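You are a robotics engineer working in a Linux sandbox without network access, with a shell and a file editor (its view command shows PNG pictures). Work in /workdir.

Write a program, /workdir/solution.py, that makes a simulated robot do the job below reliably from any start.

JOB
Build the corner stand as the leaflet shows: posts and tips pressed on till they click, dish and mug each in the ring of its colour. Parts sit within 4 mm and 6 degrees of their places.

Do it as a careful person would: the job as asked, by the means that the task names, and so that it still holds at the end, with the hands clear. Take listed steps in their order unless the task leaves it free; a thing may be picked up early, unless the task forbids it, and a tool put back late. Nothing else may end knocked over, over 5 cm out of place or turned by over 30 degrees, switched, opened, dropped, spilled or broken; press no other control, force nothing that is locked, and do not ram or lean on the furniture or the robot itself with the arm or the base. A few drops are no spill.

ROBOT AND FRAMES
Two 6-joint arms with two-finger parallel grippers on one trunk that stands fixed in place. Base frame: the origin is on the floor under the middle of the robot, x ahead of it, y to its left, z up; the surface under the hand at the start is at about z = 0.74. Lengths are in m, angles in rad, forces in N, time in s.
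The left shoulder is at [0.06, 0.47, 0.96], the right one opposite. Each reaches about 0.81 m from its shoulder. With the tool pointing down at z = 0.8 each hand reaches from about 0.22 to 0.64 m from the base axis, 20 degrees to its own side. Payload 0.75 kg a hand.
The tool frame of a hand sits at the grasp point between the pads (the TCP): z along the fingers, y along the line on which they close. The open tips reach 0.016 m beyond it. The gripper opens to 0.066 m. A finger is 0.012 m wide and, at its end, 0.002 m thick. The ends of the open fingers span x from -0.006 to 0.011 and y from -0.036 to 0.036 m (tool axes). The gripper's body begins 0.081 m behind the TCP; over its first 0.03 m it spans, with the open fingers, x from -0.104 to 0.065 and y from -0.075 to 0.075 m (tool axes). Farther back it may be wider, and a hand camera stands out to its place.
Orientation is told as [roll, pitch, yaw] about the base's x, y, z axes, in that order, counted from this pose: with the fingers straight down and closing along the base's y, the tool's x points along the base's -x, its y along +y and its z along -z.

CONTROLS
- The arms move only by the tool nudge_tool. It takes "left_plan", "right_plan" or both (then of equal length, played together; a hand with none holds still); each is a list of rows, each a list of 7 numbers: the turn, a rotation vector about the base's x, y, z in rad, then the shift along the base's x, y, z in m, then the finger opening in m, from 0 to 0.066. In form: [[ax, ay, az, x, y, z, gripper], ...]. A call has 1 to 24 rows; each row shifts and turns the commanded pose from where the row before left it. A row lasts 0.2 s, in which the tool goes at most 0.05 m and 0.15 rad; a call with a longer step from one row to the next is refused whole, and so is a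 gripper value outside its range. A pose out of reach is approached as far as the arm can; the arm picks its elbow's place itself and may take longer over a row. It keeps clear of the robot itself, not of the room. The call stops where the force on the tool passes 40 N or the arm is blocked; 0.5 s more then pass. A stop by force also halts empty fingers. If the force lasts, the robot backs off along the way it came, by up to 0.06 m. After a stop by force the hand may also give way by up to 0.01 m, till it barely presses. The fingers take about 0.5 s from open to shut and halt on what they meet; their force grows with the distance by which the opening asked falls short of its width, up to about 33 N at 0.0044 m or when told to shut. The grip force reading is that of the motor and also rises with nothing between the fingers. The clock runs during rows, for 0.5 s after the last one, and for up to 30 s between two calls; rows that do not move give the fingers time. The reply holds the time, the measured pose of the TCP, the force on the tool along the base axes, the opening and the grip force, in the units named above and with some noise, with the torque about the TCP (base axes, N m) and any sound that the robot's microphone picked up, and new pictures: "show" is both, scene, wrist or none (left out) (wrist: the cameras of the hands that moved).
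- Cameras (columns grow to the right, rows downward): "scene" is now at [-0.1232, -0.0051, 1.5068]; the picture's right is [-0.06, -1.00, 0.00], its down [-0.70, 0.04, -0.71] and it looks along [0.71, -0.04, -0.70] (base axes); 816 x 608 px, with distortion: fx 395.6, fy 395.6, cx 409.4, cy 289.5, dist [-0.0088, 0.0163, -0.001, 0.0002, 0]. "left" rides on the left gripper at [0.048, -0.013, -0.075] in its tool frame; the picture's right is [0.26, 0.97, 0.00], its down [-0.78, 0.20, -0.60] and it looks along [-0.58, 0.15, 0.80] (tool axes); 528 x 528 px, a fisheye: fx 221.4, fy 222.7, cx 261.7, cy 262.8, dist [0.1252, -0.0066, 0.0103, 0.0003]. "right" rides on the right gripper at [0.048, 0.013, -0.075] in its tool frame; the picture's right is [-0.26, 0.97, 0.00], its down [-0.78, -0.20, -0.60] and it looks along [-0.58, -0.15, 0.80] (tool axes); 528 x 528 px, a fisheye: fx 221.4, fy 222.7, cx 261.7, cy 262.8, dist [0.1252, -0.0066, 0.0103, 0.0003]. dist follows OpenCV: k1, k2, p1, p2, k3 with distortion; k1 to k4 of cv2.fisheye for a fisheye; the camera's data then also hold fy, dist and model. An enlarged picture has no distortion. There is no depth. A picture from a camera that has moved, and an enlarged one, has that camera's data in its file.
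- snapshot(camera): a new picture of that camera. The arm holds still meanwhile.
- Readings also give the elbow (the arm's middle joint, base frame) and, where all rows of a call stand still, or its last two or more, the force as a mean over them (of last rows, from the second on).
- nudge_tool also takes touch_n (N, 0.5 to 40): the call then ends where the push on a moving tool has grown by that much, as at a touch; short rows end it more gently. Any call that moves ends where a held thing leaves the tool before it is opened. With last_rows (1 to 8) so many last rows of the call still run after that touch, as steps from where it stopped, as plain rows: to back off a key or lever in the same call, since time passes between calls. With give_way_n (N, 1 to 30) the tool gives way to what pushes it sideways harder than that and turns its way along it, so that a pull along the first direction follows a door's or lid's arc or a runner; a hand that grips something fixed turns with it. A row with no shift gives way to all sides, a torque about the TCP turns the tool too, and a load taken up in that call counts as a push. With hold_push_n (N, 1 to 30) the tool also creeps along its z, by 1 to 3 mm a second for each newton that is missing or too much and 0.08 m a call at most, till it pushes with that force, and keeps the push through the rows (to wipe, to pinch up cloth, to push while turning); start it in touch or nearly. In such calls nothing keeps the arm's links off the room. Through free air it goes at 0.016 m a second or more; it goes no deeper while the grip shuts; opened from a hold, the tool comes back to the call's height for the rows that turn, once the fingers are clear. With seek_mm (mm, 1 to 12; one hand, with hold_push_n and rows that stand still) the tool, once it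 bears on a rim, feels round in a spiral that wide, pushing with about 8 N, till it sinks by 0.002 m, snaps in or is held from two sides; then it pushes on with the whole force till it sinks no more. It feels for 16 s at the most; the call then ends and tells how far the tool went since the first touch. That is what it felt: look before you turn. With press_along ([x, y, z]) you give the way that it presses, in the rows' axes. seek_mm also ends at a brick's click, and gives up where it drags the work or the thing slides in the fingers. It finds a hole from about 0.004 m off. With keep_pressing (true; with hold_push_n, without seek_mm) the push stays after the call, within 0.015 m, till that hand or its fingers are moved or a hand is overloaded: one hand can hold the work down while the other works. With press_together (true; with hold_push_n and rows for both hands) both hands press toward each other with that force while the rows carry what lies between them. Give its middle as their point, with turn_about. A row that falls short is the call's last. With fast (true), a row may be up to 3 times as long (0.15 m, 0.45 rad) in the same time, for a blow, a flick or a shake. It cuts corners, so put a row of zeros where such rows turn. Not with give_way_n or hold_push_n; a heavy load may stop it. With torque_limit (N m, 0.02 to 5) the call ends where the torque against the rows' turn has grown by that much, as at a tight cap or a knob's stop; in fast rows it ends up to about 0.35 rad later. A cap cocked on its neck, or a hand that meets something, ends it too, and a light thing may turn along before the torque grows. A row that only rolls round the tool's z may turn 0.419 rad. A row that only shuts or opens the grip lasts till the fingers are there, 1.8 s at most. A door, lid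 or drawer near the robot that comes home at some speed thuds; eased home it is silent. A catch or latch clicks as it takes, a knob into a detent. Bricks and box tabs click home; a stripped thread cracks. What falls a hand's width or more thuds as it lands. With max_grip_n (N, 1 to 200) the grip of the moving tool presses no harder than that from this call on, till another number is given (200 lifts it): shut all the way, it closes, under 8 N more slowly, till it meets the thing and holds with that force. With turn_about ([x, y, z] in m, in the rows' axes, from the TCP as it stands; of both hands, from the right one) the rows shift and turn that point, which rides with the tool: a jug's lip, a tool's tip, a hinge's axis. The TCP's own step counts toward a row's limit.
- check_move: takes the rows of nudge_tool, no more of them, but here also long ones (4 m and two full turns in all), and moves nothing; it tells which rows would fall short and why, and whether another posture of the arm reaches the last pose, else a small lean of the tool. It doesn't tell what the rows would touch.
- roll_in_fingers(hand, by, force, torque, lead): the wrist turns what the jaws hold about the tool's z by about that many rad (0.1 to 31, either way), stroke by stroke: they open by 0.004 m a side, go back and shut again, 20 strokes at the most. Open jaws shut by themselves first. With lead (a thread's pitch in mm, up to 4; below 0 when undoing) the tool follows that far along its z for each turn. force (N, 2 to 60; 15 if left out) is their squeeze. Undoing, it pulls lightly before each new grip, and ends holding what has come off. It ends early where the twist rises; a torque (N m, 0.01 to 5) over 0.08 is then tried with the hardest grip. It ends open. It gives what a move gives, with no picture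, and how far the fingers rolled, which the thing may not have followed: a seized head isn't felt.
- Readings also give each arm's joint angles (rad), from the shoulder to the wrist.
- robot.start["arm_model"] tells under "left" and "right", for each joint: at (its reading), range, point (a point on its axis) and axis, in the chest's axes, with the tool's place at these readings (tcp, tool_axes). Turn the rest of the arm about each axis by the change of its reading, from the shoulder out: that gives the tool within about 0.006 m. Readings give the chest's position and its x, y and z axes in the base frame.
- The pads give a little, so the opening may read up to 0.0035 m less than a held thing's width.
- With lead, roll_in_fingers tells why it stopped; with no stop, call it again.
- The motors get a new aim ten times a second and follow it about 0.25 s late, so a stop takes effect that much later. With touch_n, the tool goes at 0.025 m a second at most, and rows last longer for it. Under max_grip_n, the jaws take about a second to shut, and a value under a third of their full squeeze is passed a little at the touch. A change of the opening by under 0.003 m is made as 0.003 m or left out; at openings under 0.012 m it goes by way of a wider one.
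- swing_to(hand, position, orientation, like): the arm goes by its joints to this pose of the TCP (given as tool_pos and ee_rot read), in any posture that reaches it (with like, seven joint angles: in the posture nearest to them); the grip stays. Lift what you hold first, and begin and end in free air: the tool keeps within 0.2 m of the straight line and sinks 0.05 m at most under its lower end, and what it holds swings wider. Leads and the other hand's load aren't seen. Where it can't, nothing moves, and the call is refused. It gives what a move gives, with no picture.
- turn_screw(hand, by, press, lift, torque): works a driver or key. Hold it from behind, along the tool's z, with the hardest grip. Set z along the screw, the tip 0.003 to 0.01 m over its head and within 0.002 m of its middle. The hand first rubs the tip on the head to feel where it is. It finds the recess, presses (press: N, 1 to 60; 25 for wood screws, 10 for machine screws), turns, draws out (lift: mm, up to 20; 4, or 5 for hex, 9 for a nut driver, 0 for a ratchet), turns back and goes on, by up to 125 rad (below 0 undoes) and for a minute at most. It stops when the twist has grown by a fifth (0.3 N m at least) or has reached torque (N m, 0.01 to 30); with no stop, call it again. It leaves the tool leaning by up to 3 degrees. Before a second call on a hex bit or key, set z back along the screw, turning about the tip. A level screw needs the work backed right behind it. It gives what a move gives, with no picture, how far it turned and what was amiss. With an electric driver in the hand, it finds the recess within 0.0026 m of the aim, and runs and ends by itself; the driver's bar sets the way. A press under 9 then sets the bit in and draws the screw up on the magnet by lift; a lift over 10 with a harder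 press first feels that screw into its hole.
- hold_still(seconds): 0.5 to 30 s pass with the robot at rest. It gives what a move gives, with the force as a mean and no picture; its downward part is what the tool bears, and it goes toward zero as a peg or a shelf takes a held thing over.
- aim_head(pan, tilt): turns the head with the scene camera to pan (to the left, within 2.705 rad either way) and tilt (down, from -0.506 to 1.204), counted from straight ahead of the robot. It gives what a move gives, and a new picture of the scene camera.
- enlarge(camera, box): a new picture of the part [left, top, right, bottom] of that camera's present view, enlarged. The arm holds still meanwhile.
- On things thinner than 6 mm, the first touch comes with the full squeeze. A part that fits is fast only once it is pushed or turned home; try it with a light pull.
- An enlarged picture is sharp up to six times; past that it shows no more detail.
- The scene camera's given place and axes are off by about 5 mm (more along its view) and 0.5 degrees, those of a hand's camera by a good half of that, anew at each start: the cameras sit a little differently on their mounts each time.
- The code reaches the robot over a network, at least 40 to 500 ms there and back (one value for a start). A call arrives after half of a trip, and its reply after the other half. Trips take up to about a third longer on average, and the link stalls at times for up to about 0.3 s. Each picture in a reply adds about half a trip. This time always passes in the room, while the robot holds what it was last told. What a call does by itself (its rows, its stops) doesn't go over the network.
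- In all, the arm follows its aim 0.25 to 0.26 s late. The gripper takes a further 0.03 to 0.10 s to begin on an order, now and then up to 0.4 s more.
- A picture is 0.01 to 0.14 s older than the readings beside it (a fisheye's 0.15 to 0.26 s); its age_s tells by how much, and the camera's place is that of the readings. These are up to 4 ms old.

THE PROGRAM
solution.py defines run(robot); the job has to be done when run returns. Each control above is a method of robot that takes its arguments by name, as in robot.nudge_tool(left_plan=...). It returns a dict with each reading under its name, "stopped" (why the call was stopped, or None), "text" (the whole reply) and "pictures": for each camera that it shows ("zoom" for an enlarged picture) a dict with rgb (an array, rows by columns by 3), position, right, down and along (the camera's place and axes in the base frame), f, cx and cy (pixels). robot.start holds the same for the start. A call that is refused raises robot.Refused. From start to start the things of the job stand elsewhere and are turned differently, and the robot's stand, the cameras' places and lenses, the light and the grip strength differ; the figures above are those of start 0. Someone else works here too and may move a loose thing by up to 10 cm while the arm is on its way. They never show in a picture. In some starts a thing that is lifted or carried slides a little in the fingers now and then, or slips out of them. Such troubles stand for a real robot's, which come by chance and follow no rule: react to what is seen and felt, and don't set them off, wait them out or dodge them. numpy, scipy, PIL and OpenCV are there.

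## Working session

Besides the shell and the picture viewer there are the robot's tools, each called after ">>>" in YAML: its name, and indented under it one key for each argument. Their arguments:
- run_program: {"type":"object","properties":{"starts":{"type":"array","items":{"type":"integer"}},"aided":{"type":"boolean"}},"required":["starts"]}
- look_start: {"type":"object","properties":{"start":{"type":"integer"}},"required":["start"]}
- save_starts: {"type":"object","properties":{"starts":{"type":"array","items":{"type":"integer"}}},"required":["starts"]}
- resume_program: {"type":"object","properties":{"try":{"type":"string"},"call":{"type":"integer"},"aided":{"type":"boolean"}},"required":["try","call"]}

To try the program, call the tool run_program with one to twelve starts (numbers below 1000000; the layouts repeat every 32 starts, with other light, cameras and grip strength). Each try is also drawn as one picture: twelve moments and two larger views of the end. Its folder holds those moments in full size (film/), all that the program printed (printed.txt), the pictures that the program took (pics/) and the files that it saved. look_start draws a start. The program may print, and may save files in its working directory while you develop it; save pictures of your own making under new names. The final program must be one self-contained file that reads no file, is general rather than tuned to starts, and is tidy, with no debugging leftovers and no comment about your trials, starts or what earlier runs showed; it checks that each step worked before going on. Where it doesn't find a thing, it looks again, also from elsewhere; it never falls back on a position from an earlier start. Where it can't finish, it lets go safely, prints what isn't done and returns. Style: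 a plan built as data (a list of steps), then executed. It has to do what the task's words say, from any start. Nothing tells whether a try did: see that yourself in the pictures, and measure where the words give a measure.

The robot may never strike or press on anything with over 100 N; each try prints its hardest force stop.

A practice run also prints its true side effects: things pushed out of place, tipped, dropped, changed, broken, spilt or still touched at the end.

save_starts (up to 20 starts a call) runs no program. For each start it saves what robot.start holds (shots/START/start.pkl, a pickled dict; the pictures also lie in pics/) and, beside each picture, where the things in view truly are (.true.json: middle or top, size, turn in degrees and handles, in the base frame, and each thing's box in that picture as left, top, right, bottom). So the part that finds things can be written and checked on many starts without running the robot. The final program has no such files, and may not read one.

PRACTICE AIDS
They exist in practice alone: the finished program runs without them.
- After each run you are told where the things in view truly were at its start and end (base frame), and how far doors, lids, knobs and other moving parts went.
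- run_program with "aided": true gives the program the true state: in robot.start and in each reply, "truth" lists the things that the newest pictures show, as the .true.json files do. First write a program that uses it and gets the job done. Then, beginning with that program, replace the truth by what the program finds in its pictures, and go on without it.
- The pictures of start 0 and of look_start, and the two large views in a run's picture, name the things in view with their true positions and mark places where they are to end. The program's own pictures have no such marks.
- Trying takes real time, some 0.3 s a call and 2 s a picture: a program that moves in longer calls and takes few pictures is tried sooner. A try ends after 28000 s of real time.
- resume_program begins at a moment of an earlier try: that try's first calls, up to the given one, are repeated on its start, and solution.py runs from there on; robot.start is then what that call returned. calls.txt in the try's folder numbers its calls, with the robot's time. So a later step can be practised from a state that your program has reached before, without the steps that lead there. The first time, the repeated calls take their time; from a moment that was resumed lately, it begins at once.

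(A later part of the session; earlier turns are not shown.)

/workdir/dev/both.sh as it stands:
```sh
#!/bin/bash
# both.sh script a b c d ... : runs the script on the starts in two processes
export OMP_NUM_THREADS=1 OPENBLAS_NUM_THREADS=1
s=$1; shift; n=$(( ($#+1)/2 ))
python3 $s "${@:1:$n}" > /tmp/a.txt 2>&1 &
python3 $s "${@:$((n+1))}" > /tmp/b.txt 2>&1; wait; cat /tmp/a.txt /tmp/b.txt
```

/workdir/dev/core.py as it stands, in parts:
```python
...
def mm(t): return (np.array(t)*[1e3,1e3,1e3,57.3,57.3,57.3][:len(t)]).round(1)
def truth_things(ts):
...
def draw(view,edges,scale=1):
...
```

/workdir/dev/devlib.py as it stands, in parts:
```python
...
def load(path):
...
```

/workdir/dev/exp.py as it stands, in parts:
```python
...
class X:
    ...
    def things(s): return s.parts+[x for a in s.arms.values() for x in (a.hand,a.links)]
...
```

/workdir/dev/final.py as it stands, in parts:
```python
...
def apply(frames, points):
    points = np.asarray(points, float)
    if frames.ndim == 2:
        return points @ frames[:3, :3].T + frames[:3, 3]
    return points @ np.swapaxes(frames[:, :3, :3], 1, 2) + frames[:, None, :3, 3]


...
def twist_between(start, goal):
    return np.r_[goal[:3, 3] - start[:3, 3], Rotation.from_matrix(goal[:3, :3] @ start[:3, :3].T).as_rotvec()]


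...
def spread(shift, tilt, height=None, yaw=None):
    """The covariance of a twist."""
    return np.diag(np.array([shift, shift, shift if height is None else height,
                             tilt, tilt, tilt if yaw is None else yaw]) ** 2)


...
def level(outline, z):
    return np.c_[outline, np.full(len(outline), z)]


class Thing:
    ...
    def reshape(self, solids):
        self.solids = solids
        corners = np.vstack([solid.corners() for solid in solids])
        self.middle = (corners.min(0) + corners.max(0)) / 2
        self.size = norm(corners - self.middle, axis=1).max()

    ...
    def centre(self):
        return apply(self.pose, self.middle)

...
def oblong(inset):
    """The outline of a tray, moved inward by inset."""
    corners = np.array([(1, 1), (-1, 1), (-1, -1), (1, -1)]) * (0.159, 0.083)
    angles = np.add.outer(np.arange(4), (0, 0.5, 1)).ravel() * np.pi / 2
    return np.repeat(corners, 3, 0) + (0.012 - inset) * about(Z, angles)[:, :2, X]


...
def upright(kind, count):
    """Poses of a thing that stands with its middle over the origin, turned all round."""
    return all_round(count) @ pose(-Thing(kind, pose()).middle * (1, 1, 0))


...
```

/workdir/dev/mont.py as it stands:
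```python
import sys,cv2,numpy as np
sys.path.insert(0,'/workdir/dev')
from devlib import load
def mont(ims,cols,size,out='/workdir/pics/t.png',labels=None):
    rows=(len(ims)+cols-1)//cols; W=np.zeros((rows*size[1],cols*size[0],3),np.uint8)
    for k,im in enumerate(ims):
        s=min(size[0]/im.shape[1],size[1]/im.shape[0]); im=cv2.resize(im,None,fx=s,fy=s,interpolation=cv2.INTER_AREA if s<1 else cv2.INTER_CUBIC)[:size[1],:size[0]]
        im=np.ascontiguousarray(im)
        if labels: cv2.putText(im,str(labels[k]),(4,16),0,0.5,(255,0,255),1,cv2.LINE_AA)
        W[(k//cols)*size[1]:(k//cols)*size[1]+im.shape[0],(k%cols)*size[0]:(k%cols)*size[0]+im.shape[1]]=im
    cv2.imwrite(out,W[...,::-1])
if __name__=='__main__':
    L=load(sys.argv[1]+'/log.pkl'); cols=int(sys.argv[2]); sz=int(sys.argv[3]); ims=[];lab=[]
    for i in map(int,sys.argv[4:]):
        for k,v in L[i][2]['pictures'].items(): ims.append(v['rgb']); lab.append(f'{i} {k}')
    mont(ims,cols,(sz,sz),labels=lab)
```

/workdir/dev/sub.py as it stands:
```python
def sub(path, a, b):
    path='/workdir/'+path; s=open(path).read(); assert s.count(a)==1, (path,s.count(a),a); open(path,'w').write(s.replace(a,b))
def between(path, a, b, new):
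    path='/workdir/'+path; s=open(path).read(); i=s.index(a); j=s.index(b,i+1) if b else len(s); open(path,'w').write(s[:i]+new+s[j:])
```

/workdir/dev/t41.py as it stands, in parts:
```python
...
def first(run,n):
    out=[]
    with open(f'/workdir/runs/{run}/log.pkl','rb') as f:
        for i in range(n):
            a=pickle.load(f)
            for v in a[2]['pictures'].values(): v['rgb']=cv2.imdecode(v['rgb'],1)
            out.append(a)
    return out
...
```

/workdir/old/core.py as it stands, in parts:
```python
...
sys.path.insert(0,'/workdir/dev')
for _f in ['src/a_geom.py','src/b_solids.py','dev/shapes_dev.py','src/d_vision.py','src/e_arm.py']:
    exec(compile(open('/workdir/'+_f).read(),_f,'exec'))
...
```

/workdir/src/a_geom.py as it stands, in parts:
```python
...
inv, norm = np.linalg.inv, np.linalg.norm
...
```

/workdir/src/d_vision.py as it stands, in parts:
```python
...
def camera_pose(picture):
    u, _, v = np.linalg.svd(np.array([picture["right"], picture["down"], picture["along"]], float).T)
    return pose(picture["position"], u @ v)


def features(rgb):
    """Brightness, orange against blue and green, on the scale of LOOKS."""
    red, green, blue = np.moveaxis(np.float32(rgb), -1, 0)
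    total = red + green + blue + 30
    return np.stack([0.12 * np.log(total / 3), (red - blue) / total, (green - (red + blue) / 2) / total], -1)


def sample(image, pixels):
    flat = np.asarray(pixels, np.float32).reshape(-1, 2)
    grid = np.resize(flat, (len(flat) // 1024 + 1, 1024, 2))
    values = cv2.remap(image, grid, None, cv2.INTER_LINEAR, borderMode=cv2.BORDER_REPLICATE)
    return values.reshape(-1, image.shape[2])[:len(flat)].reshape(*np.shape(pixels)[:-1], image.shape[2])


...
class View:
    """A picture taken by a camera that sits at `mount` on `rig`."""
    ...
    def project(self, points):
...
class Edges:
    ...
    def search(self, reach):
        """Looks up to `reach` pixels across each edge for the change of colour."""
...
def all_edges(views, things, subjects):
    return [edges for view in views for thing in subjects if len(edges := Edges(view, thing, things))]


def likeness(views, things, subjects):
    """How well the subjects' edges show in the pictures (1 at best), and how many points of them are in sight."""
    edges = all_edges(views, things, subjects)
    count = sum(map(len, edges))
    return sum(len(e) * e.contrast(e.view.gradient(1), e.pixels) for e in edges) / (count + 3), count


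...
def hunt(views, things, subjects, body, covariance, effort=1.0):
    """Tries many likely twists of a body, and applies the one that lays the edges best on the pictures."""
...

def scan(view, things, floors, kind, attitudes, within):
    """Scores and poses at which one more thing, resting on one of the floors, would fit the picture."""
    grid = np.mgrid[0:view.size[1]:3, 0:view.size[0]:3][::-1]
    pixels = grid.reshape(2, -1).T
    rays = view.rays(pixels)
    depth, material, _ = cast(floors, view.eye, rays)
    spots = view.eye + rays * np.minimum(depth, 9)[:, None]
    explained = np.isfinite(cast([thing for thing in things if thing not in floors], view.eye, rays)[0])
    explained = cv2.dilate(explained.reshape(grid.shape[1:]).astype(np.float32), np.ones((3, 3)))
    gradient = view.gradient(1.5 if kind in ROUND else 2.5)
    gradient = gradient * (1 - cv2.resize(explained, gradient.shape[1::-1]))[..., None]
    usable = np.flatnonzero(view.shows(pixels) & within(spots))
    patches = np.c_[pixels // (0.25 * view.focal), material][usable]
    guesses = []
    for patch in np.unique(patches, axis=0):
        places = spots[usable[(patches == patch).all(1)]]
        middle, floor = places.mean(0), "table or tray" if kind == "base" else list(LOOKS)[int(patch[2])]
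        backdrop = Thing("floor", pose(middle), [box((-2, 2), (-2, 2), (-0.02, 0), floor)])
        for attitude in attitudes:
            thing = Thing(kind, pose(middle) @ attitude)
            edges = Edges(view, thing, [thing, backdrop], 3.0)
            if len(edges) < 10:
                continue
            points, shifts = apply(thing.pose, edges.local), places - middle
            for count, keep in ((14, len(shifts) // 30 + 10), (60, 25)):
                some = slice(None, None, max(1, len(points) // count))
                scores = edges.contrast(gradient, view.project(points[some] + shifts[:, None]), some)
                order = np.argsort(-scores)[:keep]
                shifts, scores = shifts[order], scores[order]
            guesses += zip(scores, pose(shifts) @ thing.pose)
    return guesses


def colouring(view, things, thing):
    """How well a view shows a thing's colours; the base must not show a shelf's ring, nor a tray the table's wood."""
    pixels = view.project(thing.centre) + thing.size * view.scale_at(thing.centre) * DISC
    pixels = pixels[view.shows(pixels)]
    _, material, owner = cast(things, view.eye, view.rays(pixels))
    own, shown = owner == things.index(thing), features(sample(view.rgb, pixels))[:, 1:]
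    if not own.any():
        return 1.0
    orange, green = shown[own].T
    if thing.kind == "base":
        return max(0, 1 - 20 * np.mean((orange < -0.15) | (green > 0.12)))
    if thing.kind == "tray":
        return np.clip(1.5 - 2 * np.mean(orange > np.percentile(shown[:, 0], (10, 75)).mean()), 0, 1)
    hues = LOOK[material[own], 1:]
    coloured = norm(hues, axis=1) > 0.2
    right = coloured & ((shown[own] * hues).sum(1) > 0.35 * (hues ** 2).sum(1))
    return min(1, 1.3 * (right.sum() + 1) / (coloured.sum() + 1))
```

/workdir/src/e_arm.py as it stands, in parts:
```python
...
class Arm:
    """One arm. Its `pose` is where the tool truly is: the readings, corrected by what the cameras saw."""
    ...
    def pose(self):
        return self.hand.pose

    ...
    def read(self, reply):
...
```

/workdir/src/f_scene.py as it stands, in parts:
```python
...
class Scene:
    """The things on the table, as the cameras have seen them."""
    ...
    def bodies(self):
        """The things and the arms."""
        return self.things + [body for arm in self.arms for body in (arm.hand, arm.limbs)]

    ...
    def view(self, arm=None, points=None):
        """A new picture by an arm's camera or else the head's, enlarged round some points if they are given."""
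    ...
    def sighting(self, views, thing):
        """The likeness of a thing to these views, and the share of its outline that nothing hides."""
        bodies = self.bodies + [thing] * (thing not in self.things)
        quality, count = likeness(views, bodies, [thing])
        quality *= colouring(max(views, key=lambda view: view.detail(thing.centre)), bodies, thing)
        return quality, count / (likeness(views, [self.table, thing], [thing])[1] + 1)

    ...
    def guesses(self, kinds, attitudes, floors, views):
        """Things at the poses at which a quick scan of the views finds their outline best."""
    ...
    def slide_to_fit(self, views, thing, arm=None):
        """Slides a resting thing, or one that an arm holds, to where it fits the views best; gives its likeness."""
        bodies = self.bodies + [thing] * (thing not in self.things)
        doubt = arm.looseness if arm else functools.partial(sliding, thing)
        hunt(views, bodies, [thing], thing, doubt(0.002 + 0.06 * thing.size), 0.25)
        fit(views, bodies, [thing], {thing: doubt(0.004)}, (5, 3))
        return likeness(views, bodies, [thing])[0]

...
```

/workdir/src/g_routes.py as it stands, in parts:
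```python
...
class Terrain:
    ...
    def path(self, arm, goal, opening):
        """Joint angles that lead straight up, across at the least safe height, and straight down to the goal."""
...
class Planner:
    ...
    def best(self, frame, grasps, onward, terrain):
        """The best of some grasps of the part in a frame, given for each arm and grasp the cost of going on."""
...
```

```bash
cd /workdir; python3 - <<'E'
import sys; sys.path.insert(0,'dev')
from sub import *
sub('src/d_vision.py','''    """How well a view shows a thing's colours; the base must not show a shelf's ring, nor a tray the table's wood."""''',
'''    """How well a view shows a thing's colours; the base shows no shelf's ring, a tray is dark and shows no wood."""''')
sub('src/d_vision.py','''    own, shown = owner == things.index(thing), features(sample(view.rgb, pixels))[:, 1:]
    if not own.any():
        return 1.0
    orange, green = shown[own].T
''','''    own, shown = owner == things.index(thing), features(sample(view.rgb, pixels))
    if not own.any():
        return 1.0
    bright, orange, green = shown[own].T
''')
sub('src/d_vision.py','''        return np.clip(1.5 - 2 * np.mean(orange > np.percentile(shown[:, 0], (10, 75)).mean()), 0, 1)
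''','''        wooden = np.mean(orange > np.percentile(shown[:, 1], (10, 75)).mean())
        dark = np.mean(bright < np.percentile(shown[:, 0], 60) - 0.07)
        LOG("traycol", wooden, dark)
        return np.clip(min(1.5 - 2 * wooden, 4 * dark - 0.4), 0, 1)
''')
sub('src/d_vision.py','''((shown[own] * hues).sum(1)''','''((shown[own, 1:] * hues).sum(1)''')
E
cat > dev/t45.py <<'E'
"""tray finder on shots (numbers) and logged surveys (run names)"""
import sys,time; sys.path.insert(0,'/workdir/dev')
import core
from core import *
from t41 import first
cv2.setNumThreads(1)
def setup(run):
    if '_' not in run:
        class R: start=pickle.load(open(f'/workdir/shots/{run}/start.pkl','rb'))
        arms=[Arm(R,n) for n in('left','right')]; sc=Scene(R,arms); views=[View(R.start['pictures']['scene'],sc.head)]; s=int(run)
    else:
        L=first(run,13)
        class R: start=L[0][2]
        arms=[Arm(R,n) for n in('left','right')]
        ih=[i for i,l in enumerate(L) if l[0]=='aim_head'][0]
        for a in arms: a.read(L[ih][2])
        sc=Scene(R,arms); sc.head.pose=camera_pose(L[ih][2]['pictures']['scene'])
        i0=[i for i,l in enumerate(L) if l[0]=='snapshot' and l[1]['camera']=='scene'][0]
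        views=[View(L[i0][2]['pictures']['scene'],sc.head)]+[View(L[i][2]['pictures']['zoom'],sc.head) for i in range(i0+1,i0+5)]
        s=int(run.split('start')[1])
    tj=json.load(open(glob.glob(f'/workdir/shots/{s%32}/**/*scene*.true.json',recursive=True)[0]))
    return sc,views,truth_things(tj if isinstance(tj,list) else tj['things'])
if __name__=='__main__':
  core.LOOK_ALIKES=[('tray',)]
  for run in sys.argv[1:]:
    sc,views,truth=setup(run); out=[]; sh=np.mean([t.centre for t in truth if 'shelf' in t.kind],axis=0); pt=[t.centre for t in truth if t.kind=='tray']
    cols={}
    def LOG(tag,*a):
        if tag=='found':
            d=min(norm((a[2].centre-c)[:2]) for c in [sh,*pt]); 
            col=[]
            core.LOG=lambda tag,*b: col.extend(b); sc.sighting(views,a[2]); core.LOG=LOG
            out.append('%s%.2f(w%.2f d%.2f)'%('X' if d>0.04 else '',a[1],*(col or [9,9])))
    core.LOG=LOG; h=sc.head.pose; t0=time.time()
    sc.search(views)
    print(run,*out,'head',mm(twist_between(h,sc.head.pose)),'%.0fs'%(time.time()-t0),flush=True)
E
time bash dev/both.sh dev/t45.py $(cd runs; ls -d 040_* 038_*)
```

```text
038_start12 0.77(w0.09 d0.36) 0.69(w0.20 d0.43) 0.00(w0.32 d0.65) head [ 2.5 -1.2  6.4  0.3  0.6 -0.1] 7s
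038_start13 0.77(w0.06 d0.43) 0.72(w0.21 d0.87) 0.00(w0.19 d0.87) head [ 1.1 -0.1  5.7  0.   0.4 -0. ] 5s
038_start17 0.84(w0.18 d0.40) 0.71(w0.07 d0.39) X0.00(w0.15 d0.28) head [ 4.8 -1.8 13.1  0.5  1.1 -0.2] 6s
038_start2 0.75(w0.13 d0.35) 0.70(w0.20 d0.64) 0.00(w0.19 d0.68) head [ 2.9 -0.4  4.1  0.1  0.5  0. ] 6s
038_start20 0.78(w0.20 d0.34) 0.42(w0.13 d0.26) 0.00(w0.11 d0.26) head [ 5.1 -0.4  4.8  0.3  0.9 -0.2] 6s
038_start22 0.88(w0.19 d0.53) 0.75(w0.03 d0.38) 0.00(w0.04 d0.40) head [ 1.4  1.2  3.6 -0.3  0.3  0.1] 7s
038_start7 0.84(w0.20 d0.68) 0.41(w0.27 d0.25) 0.00(w0.63 d0.47) head [-1.7 -0.6  0.4  0.1 -0.2 -0. ] 6s
038_start9 0.84(w0.18 d0.41) 0.69(w0.03 d0.41) 0.00(w0.05 d0.79) head [ 1.5 -0.9  6.8  0.3  0.4 -0.2] 7s
040_start1019 0.86(w0.20 d0.59) 0.42(w0.39 d0.28) 0.00(w0.61 d0.37) head [-0.4 -0.2  3.5  0.   0.1 -0. ] 7s
040_start2019 0.56(w0.17 d0.43) 0.00(w0.24 d0.57) head [ 4.8 -0.1  0.4 -0.1  1.   0. ] 6s
040_start2022 0.86(w0.18 d0.49) 0.67(w0.04 d0.40) 0.00(w0.04 d0.41) head [ 3.7  0.3 -0.5  0.1  0.6 -0. ] 6s
040_start2027 0.72(w0.21 d0.59) 0.66(w0.03 d0.34) 0.00(w9.00 d9.00) head [ 2.5 -0.1  4.4  0.   0.5 -0. ] 6s
040_start2042 0.89(w0.20 d0.51) 0.67(w0.08 d0.35) 0.00(w0.05 d0.32) head [ 6.3 -1.9  7.   0.6  1.  -0.3] 6s
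040_start2043 0.92(w0.20 d0.66) 0.63(w0.03 d0.34) 0.00(w0.00 d1.00) head [ 5.1 -0.3  3.4  0.2  0.9 -0.1] 6s
040_start2046 0.62(w0.18 d0.76) 0.53(w0.08 d0.34) 0.00(w0.02 d0.45) head [ 7.   1.2 -0.7 -0.2  0.7 -0. ] 7s
040_start2047 0.60(w0.10 d0.40) 0.49(w0.23 d0.44) 0.00(w0.22 d0.43) head [ 1.9 -2.6 10.5  0.7  0.7 -0.3] 7s
real	0m52.788s
user	1m41.571s
sys	0m0.973s
```

```bash
cd /workdir; cat > dev/t46.py <<'E'
"""top-down maps for the tray finder"""
import sys,time; sys.path.insert(0,'/workdir/dev')
from t45 import *
ims=[]
for run in sys.argv[1:]:
    sc,views,truth=setup(run); v=views[0]
    marks=map(np.arange,REACH_LOW,REACH_HIGH,[.004]*2); cells=np.stack(np.meshgrid(*marks,indexing='ij'),-1)
    px=v.project(np.dstack([cells,np.full(cells.shape[:2],.745)])); rgb=sample(v.rgb,px); f=features(rgb)
    b=np.clip((f[...,0]-.35)*900,0,255); o=np.clip(f[...,1]*900,0,255)
    ims.append(np.hstack([rgb,np.dstack([b]*3),np.dstack([o]*3)]).astype(np.uint8)[::-1])
cv2.imwrite('/workdir/pics/t.png',np.vstack(ims)[...,::-1])
E
python3 dev/t46.py 040_start2019 040_start1019 040_start2047 038_start20 038_start7 040_start2046
```

```text
(no output)
```

View /workdir/pics/t.png

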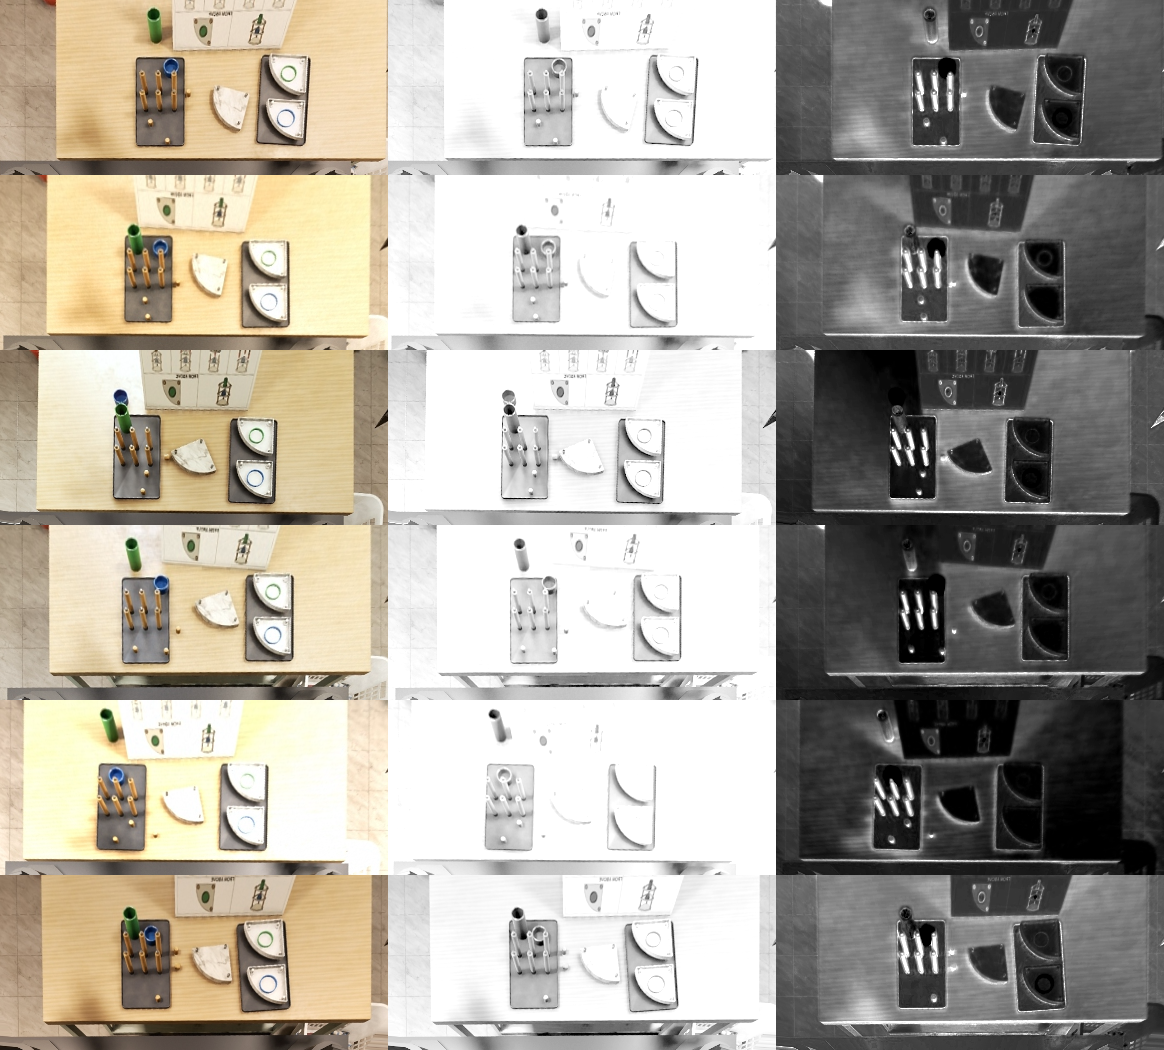

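```bash
cd /workdir; cat > dev/t47.py <<'E'
"""region-based tray guesses: scores of true vs best false"""
import sys,time; sys.path.insert(0,'/workdir/dev')
from t45 import *
def dark_oblongs(view,wo=0.3,band=0.016):
    cells = np.stack(np.meshgrid(*map(np.arange, REACH_LOW, REACH_HIGH, [0.004] * 2), indexing="ij"), -1)
    spots = np.dstack([cells, np.full(cells.shape[:2], TABLE_TOP)])
    light = features(sample(view.rgb, view.project(spots))) @ np.float32([1, wo, 0])
    out=[]
    for attitude in upright('tray',60)[:30]:
        masks=[cv2.fillConvexPoly(np.zeros((111,111),np.float32),np.int32(apply(attitude,level(oblong(inset),0))[:,1::-1]/.004+55.5),1) for inset in(-band,0,band)]
        outer,inner=masks[0]-masks[1],masks[1]-masks[2]
        out.append(cv2.filter2D(light,-1,outer/outer.sum()-inner/inner.sum()))
    out=np.array(out); return out.max(0),out.argmax(0),cells
for run in sys.argv[1:]:
    sc,views,truth=setup(run); sh=np.mean([t.centre for t in truth if 'shelf' in t.kind],axis=0); pt=[t.centre for t in truth if t.kind=='tray']
    res=[]
    for wo in(0,.3,1):
        s,a,cells=dark_oblongs(views[0],wo); d=[norm(cells-c[:2],axis=-1) for c in (sh,*pt[:1])]
        ok=(cells[...,0]>.3)&(np.min(d,axis=0)>.17)
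        res.append('%.3f %.3f /%.3f'%(s[d[0]<.04].max(),s[d[-1]<.04].max(),s[ok].max()))
    print(run,' | '.join(res),flush=True)
E
time bash dev/both.sh dev/t47.py $(cd runs; ls -d 040_* 038_* 036_* 035_* 032_*) $(ls shots) > /tmp/tray.txt; python3 - <<'E'
import re,numpy as np
rows=[(l.split()[0],np.array(re.findall(r'-?\d+\.\d+',l),float).reshape(3,3)) for l in open('/tmp/tray.txt')]
A=np.array([r[1] for r in rows]); ratio=A[:,:,:2].min(2)/A[:,:,2]
for sel,name in ((np.array(['_' in r[0] for r in rows]),'runs'),(np.array(['_' not in r[0] for r in rows]),'shots')):
  print(name,np.percentile(ratio[sel],(0,5,50),axis=0).T.round(2))
print([(r[0],x.round(2)) for r,x in zip(rows,ratio) if x[1]<1.2])
E
```

```text
runs [[0.82 0.84 1.48]
 [0.77 0.84 1.9 ]
 [0.65 0.87 1.72]]
shots [[0.28 0.48 0.68]
 [0.43 0.66 0.88]
 [0.72 0.79 1.31]]
[('032_start13', array([0.82, 0.84, 0.87])), ('032_start23', array([0.87, 0.85, 0.79])), ('035_start0', array([1.13, 1.13, 1.14])), ('035_start24', array([0.9 , 0.9 , 0.89])), ('038_start13', array([0.82, 0.84, 0.87])), ('038_start7', array([0.84, 0.77, 0.65])), ('040_start2027', array([0.91, 0.96, 1.01])), ('0', array([0.98, 1.07, 1.16])), ('1', array([0.64, 0.79, 1.2 ])), ('11', array([0.82, 1.02, 1.07])), ('12', array([0.56, 0.78, 1.28])), ('13', array([0.6 , 0.69, 0.76])), ('14', array([0.64, 0.9 , 1.4 ])), ('15', array([0.59, 0.79, 1.23])), ('16', array([0.7 , 0.81, 1.02])), ('17', array([0.73, 1.06, 1.63])), ('18', array([0.76, 0.89, 1.18])), ('19', array([0.64, 0.87, 1.43])), ('2', array([0.89, 1.06, 1.43])), ('20', array([0.62, 0.83, 1.08])), ('21', array([0.63, 0.81, 1.27])), ('23', array([0.66, 0.74, 0.8 ])), ('24', array([0.63, 0.88, 0.92])), ('25', array([0.57, 0.87, 1.44])), ('27', array([0.63, 0.72, 0.98])), ('28', array([0.76, 1.08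, 1.59])), ('29', array([0.56, 0.73, 1.16])), ('3', array([0.63, 0.85, 1.4 ])), ('30', array([0.56, 0.82, 1.44])), ('3000', array([0.48, 0.62, 0.89])), ('3001', array([0.62, 0.86, 1.26])), ('3002', array([0.89, 1.19, 1.63])), ('3003', array([0.72, 0.89, 1.16])), ('3004', array([0.88, 1.16, 1.57])), ('3005', array([0.44, 0.61, 1.04])), ('3006', array([0.61, 0.81, 1.36])), ('3007', array([0.68, 0.81, 1.05])), ('3008', array([0.94, 1.04, 1.  ])), ('3009', array([0.59, 0.76, 1.12])), ('3010', array([0.9 , 1.13, 1.6 ])), ('3011', array([0.68, 0.94, 1.43])), ('3012', array([0.83, 1.03, 1.55])), ('3013', array([0.55, 0.79, 1.48])), ('3014', array([0.69, 0.88, 1.28])), ('3015', array([0.47, 0.58, 0.89])), ('3016', array([0.81, 1.11, 1.91])), ('3017', array([0.28, 0.43, 0.78])), ('3018', array([0.78, 1.12, 1.74])), ('3019', array([0.9 , 0.86, 0.88])), ('3020', array([0.52, 0.65, 1.02])), ('3021', array([0.74, 0.91, 1.07])), ('3022', array([0.63, 0.86, 1.34])), ('3023', array([0.75, 0.94, 1.49])), ('3026', array([0.8 , 0.95, 1.31])), ('3027', array([0.61, 0.78, 1.27])), ('3028', array([0.73, 0.86, 1.18])), ('3029', array([0.67, 0.86, 1.32])), ('3030', array([0.65, 0.93, 1.66])), ('3031', array([0.66, 0.91, 0.96])), ('3032', array([0.79, 0.84, 0.78])), ('3033', array([0.6 , 0.74, 1.03])), ('3034', array([0.8 , 1.04, 1.45])), ('3035', array([0.91, 1.15, 1.56])), ('3036', array([0.8 , 1.01, 1.23])), ('3037', array([0.44, 0.68, 1.11])), ('3038', array([0.6 , 0.8 , 1.24])), ('3039', array([0.74, 0.95, 1.32])), ('3040', array([1.03, 1.11, 1.05])), ('3041', array([0.54, 0.78, 1.4 ])), ('3042', array([0.83, 1.1 , 1.61])), ('3043', array([0.63, 0.72, 0.98])), ('3044', array([0.86, 1.13, 1.69])), ('3045', array([0.77, 1.03, 1.51])), ('3046', array([0.69, 0.95, 1.67])), ('3047', array([0.57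, 0.73, 0.77])), ('3048', array([0.54, 0.73, 1.32])), ('3049', array([0.54, 0.72, 1.25])), ('3050', array([0.86, 1.07, 1.46])), ('3051', array([0.93, 1.06, 1.06])), ('3052', array([0.66, 0.85, 1.42])), ('3053', array([0.51, 0.75, 0.96])), ('3054', array([0.63, 0.83, 1.31])), ('3055', array([0.68, 0.83, 1.18])), ('3056', array([0.76, 1.  , 1.22])), ('3057', array([0.68, 0.91, 1.33])), ('3058', array([0.97, 1.19, 1.62])), ('3059', array([0.7 , 0.95, 1.47])), ('31', array([0.65, 0.96, 1.56])), ('4', array([0.46, 0.66, 1.36])), ('5', array([0.73, 0.94, 1.37])), ('6', array([0.72, 0.87, 1.18])), ('7', array([0.82, 0.77, 0.72])), ('8', array([0.83, 1.08, 1.75])), ('9', array([0.69, 0.99, 1.62]))]
real	0m29.646s
user	0m55.235s
sys	0m1.380s
```

```bash
cd /workdir; cat > dev/t47.py <<'E'
"""edge scan for trays: rank/score of the true ones"""
import sys,time; sys.path.insert(0,'/workdir/dev')
from t45 import *
import core
src=open('/workdir/src/d_vision.py').read(); src=src[src.index('def scan('):src.index('def colouring')]
for run in sys.argv[1:]:
    sc,views,truth=setup(run); sh=np.mean([t.centre for t in truth if 'shelf' in t.kind],axis=0); pt=[t.centre for t in truth if t.kind=='tray']
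    res=[]
    for blur,n,cnt in((2.5,30,14),(4,30,14),(4,45,30)):
        exec(src.replace('else 2.5','else %s'%blur).replace('(14, len','(%d, len'%cnt),core.__dict__)
        t0=time.time(); g=sc.guesses(('tray',),upright('tray',2*n)[:n],[sc.table],views[:1])
        rk=[next((i for i,t in enumerate(g) if norm((t.centre-c)[:2])<.03),99) for c in(sh,pt[0])]
        res.append('%2d %2d of %d %.0fs'%(*rk,len(g),time.time()-t0))
    print(run,' | '.join(res),flush=True)
E
time bash dev/both.sh dev/t47.py $(cd runs; ls -d 040_* 038_* 036_* 035_*)
```

```text
035_start0  0  0 of 10 5s |  0  0 of 10 5s |  0  0 of 11 9s
035_start20  1  0 of 12 4s |  1  0 of 10 4s |  1  0 of 10 7s
035_start24  0  0 of 12 4s |  0  0 of 12 4s |  0  0 of 13 10s
035_start26  0  1 of 10 5s |  0  2 of 13 5s |  0  2 of 12 10s
035_start28  1  0 of 11 4s |  0  1 of 13 4s |  0  2 of 11 8s
035_start29  1  0 of 11 5s |  1  0 of 14 5s |  0  1 of 12 9s
035_start30  0  1 of 11 5s |  0  2 of 11 5s |  0  2 of 11 10s
035_start31  0  1 of 11 4s |  0  1 of 12 4s |  0  1 of 12 8s
036_start1  0  1 of 12 4s |  0  1 of 11 4s |  0  1 of 11 9s
036_start17  0  1 of 9 5s |  0  1 of 12 5s |  0  1 of 13 9s
036_start20  1  0 of 12 4s |  1  0 of 11 4s |  1  0 of 10 8s
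036_start26  0  1 of 10 5s |  0  2 of 11 5s |  0  2 of 12 9s
036_start29  1  0 of 11 5s |  1  0 of 14 5s |  0  1 of 12 10s
036_start3  1  0 of 11 5s |  1  0 of 10 5s |  1  0 of 11 11s
036_start30  0  2 of 11 5s |  0  2 of 11 5s |  0  2 of 11 10s
036_start5  1  0 of 12 4s |  1  0 of 13 4s |  2  0 of 12 6s
038_start12  0  2 of 11 4s |  0  2 of 13 4s |  0  2 of 11 9s
038_start13  0  0 of 10 4s |  0  0 of 11 4s |  0  0 of 11 7s
038_start17  0  1 of 9 4s |  0  1 of 11 5s |  0  1 of 12 9s
038_start2  0  1 of 12 4s |  0  1 of 11 4s |  1  0 of 11 9s
038_start20  1  0 of 11 4s |  1  0 of 11 4s |  2  0 of 10 8s
038_start22  1  0 of 10 4s |  1  0 of 12 4s |  2  0 of 12 7s
038_start7  1  1 of 10 4s |  2  2 of 13 4s |  2  2 of 12 8s
038_start9  1  0 of 11 4s |  0  1 of 10 4s |  0  1 of 10 8s
040_start1019  1  0 of 10 4s |  1  0 of 10 4s |  1  0 of 11 8s
040_start2019  1  0 of 9 5s |  1  0 of 10 5s |  2  0 of 10 9s
040_start2022  0  1 of 10 5s |  0  1 of 10 4s |  0  1 of 11 9s
040_start2027  0  0 of 11 4s |  0  0 of 11 4s |  0  0 of 11 8s
040_start2042  1  0 of 10 4s |  1  0 of 11 4s |  1  0 of 12 8s
040_start2043  0  1 of 12 4s |  0  1 of 11 4s |  0  2 of 11 8s
040_start2046  1  0 of 10 5s |  0  1 of 10 5s |  0  1 of 13 10s
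040_start2047  0  1 of 10 5s |  0  1 of 11 5s |  0  2 of 11 9s
real	4m51.665s
user	9m18.648s
sys	0m1.144s
```

```bash
cd /workdir; cat > dev/t48.py <<'E'
import sys,time; sys.path.insert(0,'/workdir/dev')
from t45 import *
import core
for run in sys.argv[1:]:
    sc,views,truth=setup(run)
    g=sc.guesses(('tray',),upright('tray',60)[:30],[sc.table],views[:1]); keep=[]
    for t in g:
        p=t.centre.copy(); q0=likeness(views[:1],sc.bodies+[t],[t]); q=sc.slide_to_fit(views,t); col=[]
        core.LOG=lambda tag,*b: col.extend(b); s=sc.sighting(views,t)
        print(p.round(3),np.round(q0,2),t.centre.round(3),'q%.2f'%q,np.round(s,2),np.round(col,2),[np.round(likeness([v],sc.bodies+[t],[t]),2).tolist() for v in views])
    things=sc.bodies+g[:2]; E=all_edges(views,things,g[:2]); [e.search(3) for e in E]
    ims=[cv2.resize(draw(v,E),(816,608)) for v in views]; cv2.imwrite('/workdir/pics/t.png',np.vstack([np.hstack(ims[:2]),np.hstack(ims[2:4])])[...,::-1])
E
python3 dev/t48.py 040_start2019
```

```text
[ 0.46  -0.058  0.745] [  0.72 116.  ] [ 0.464 -0.062  0.745] q0.56 [0.56 1.  ] [0.17 0.43] [[0.7, 114.0], [0.46, 132.0], [0.54, 285.0], [0.56, 202.0], [0.0, 0.0]]
[0.466 0.432 0.745] [ 0.37 94.  ] [0.476 0.432 0.745] q0.32 [0.17 1.  ] [0.24 0.23] [[0.48, 94.0], [0.0, 0.0], [0.33, 40.0], [0.28, 238.0], [0.28, 245.0]]
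[ 0.46  -0.058  0.745] [  0.28 144.  ] [ 0.464 -0.062  0.746] q0.56 [0.56 1.  ] [0.17 0.43] [[0.7, 114.0], [0.46, 132.0], [0.54, 285.0], [0.56, 202.0], [0.0, 0.0]]
[ 0.58  -0.066  0.745] [  0.18 122.  ] [ 0.562 -0.062  0.745] q0.22 [0.17 1.  ] [0.36 0.44] [[0.3, 122.0], [0.1, 155.0], [0.24, 302.0], [0.23, 219.0], [0.0, 0.0]]
[0.335 0.5   0.745] [ 0.21 88.  ] [0.328 0.501 0.745] q0.30 [0. 1.] [0.75 0.13] [[0.36, 88.0], [0.0, 0.0], [0.0, 0.0], [0.28, 145.0], [0.28, 226.0]]
[ 0.534 -0.142  0.745] [ 0.26 97.  ] [ 0.541 -0.137  0.745] q0.33 [0.09 1.  ] [0.61 0.28] [[0.26, 98.0], [0.11, 154.0], [0.32, 240.0], [0.61, 132.0], [0.0, 0.0]]
[ 0.381 -0.141  0.745] [  0.29 104.  ] [ 0.38  -0.137  0.746] q0.36 [0.09 1.  ] [0.51 0.17] [[0.32, 104.0], [0.09, 165.0], [0.36, 262.0], [0.67, 141.0], [0.0, 0.0]]
[0.522 0.119 0.745] [ 0.21 88.  ] [0.53  0.119 0.746] q0.23 [0.06 1.  ] [0.62 0.21] [[0.3, 100.0], [0.52, 88.0], [0.19, 245.0], [0.19, 252.0], [0.02, 88.0]]
[0.46  0.052 0.745] [  0.16 116.  ] [0.458 0.04  0.745] q0.27 [0.09 1.  ] [0.58 0.32] [[0.32, 117.0], [0.4, 153.0], [0.23, 288.0], [0.22, 299.0], [0.0, 0.0]]
```

View /workdir/pics/t.png

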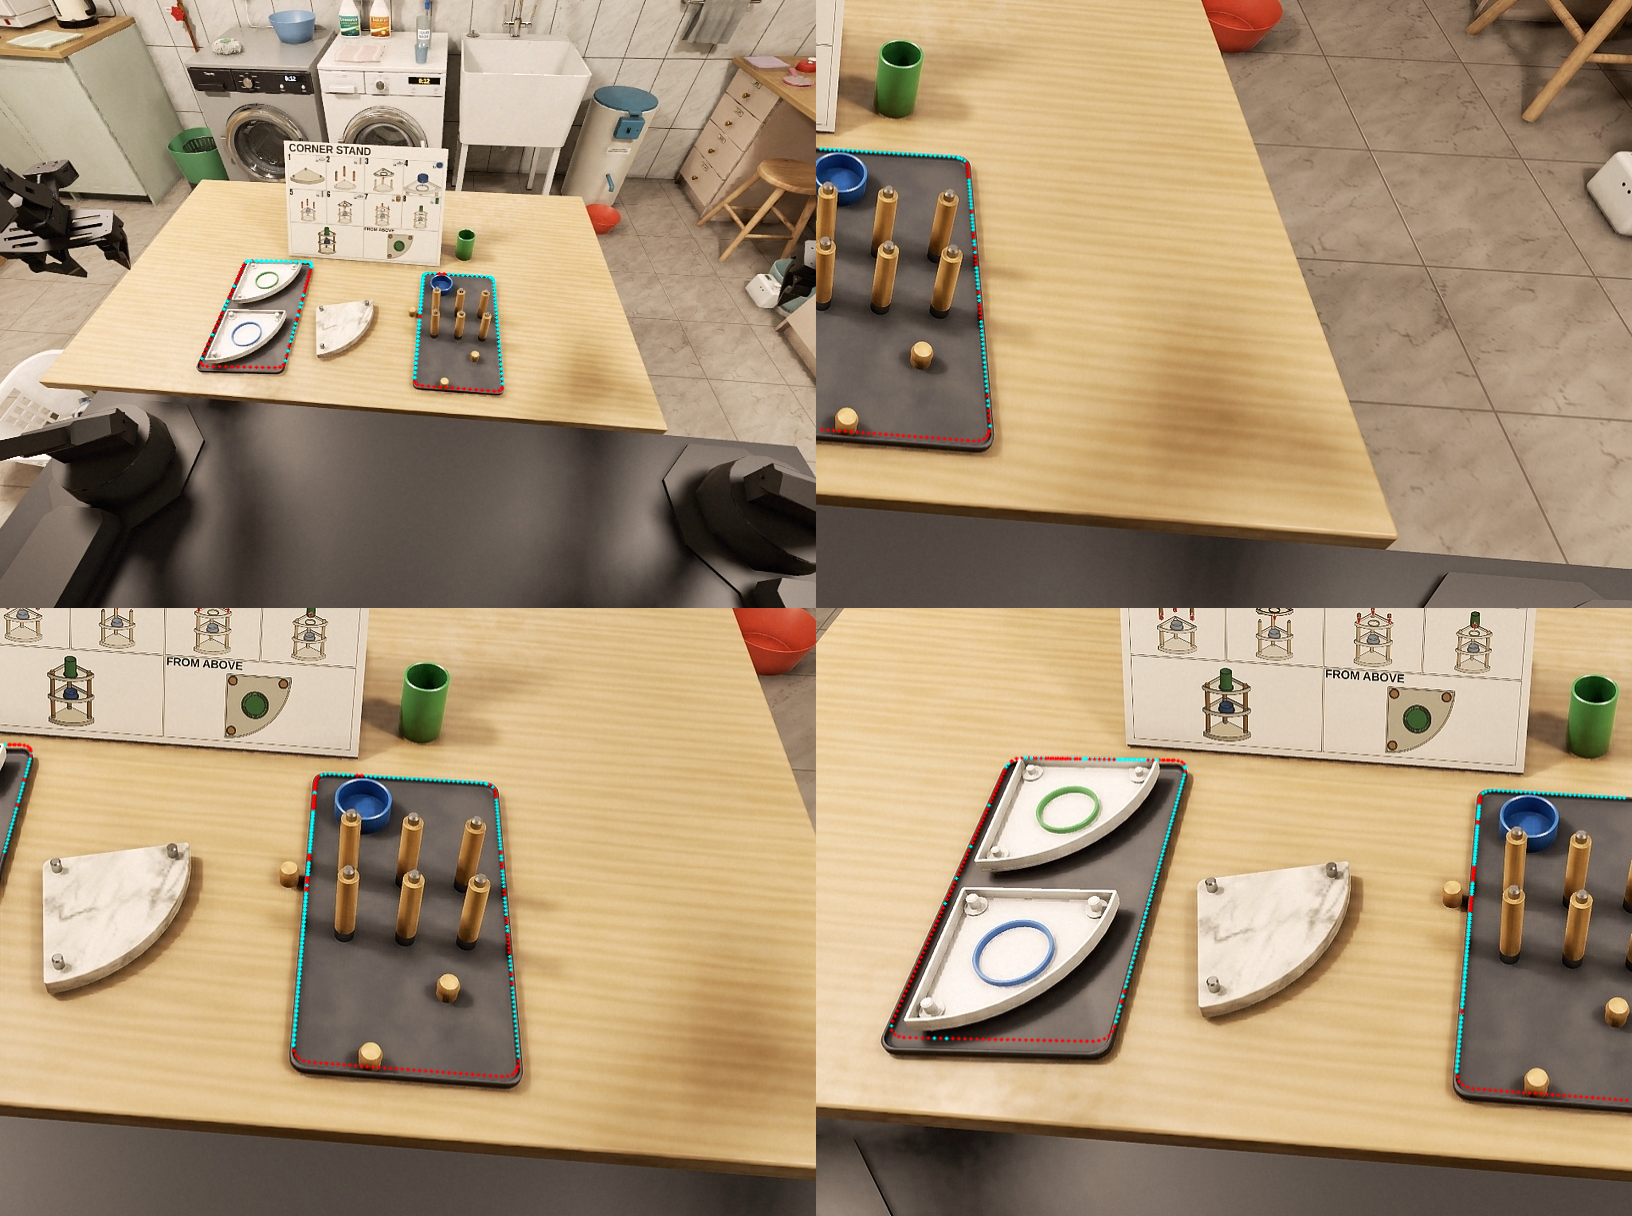

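```bash
cd /workdir; cat > dev/t49.py <<'E'
"""true head error from truth (shots / aided runs)"""
import sys,time; sys.path.insert(0,'/workdir/dev')
from t45 import *
def true_head(sc,views,truth):
    things=[sc.table]+[t for t in truth[1:]]+sc.bodies[len(sc.things):]; subj=[t for t in truth if t.kind in PARTS]; h=sc.head.pose; best=[]
    for d in(-.02,-.01,0,.01,.02):
        sc.head.pose=h@pose((0,0,d))
        hunt(views[:1],things,subj,sc.head,spread(.006,.008)); fit(views,things,subj,{sc.head:spread(.012,.012)},(5,3,3),{sc.head:h})
        best.append((likeness(views,things,subj)[0],sc.head.pose))
    q,H=max(best,key=lambda b:b[0]); sc.head.pose=h
    return q,H
if __name__=='__main__':
  res={}
  for run in sys.argv[1:]:
    sc,views,truth=setup(run); q,H=true_head(sc,views,truth); res[run]=H
    print(run,'%.2f'%q,*mm(twist_between(pose(),inv(sc.head.pose)@H)),flush=True)
    pickle.dump(H,open(f'/tmp/head_{run}.pk','wb'))
E
time bash dev/both.sh dev/t49.py $(cd runs; ls -d 040_* 038_* 036_* 035_*) $(ls shots | grep -E '^30..$' ) > /tmp/head.txt; grep _ /tmp/head.txt; python3 - <<'E'
import numpy as np
A=np.array([l.split()[1:] for l in open('/tmp/head.txt') if '_' not in l],float); print(A.mean(0).round(2),A.std(0).round(2),abs(A).max(0))
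E
```

```text
035_start0 0.89 -5.5 -3.5 -1.2 0.2 0.0 -0.0
035_start20 0.84 5.6 -3.3 -4.3 -0.2 0.1 -0.2
035_start24 0.88 -4.4 -4.0 8.1 -0.6 0.8 -0.0
035_start26 0.86 -6.8 -8.5 -13.8 0.3 -0.3 0.3
035_start28 0.87 -1.5 -4.0 0.3 0.3 -0.5 -0.1
035_start29 0.86 5.4 3.5 -1.8 -0.1 -0.6 0.0
035_start30 0.85 0.5 1.0 1.3 -0.1 1.0 -0.1
035_start31 0.86 3.7 2.1 3.6 -0.2 0.0 0.4
036_start1 0.84 0.6 -3.9 -0.4 0.4 0.6 -0.0
036_start17 0.88 -3.0 -0.3 -5.8 -0.4 -0.4 0.2
036_start20 0.84 5.7 -3.3 -4.2 -0.2 0.1 -0.2
036_start26 0.86 -6.8 -8.7 -14.0 0.3 -0.3 0.3
036_start29 0.86 5.4 3.4 -1.8 -0.1 -0.6 0.0
036_start3 0.85 0.8 -2.6 5.8 -0.5 0.0 0.9
036_start30 0.85 0.6 1.0 1.4 -0.1 1.0 -0.1
036_start5 0.83 -3.2 0.4 0.9 -0.4 0.2 -0.3
038_start12 0.86 3.8 -1.2 -2.2 0.0 -0.2 -0.0
038_start13 0.87 -0.7 -1.3 -3.1 0.2 0.4 0.1
038_start17 0.88 -3.1 -0.5 -5.8 -0.4 -0.4 0.2
038_start2 0.86 -2.8 -4.9 -10.1 -0.4 0.4 0.0
038_start20 0.84 5.6 -3.2 -4.2 -0.2 0.1 -0.2
038_start22 0.86 -0.8 -3.0 13.6 0.4 0.3 0.1
038_start7 0.82 4.1 0.4 1.8 -0.1 0.3 0.2
038_start9 0.86 -3.1 -0.0 0.6 -0.2 -0.3 0.3
040_start1019 0.79 1.2 -1.3 0.9 -0.2 0.1 0.4
040_start2019 0.82 0.4 3.5 15.4 -0.5 0.0 0.1
040_start2022 0.83 7.0 0.7 0.0 -0.1 0.1 -0.2
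040_start2027 0.88 -3.0 -7.5 4.6 0.3 0.2 -0.5
040_start2042 0.85 -3.6 -5.9 -4.9 -0.3 -0.1 0.1
040_start2043 0.86 0.8 -2.8 -2.1 -0.5 0.3 -0.0
040_start2046 0.81 -4.0 1.0 12.2 -0.6 -0.2 -0.3
040_start2047 0.86 1.7 0.7 -9.9 0.5 0.1 0.5
[ 0.8  -0.64  0.31 -1.8  -0.02  0.05 -0.01] [0.04 2.91 3.71 5.27 0.22 0.25 0.28] [ 0.88  6.7   8.2  14.2   0.4   0.8   0.7 ]
real	3m57.372s
user	5m27.824s
sys	0m1.702s
```

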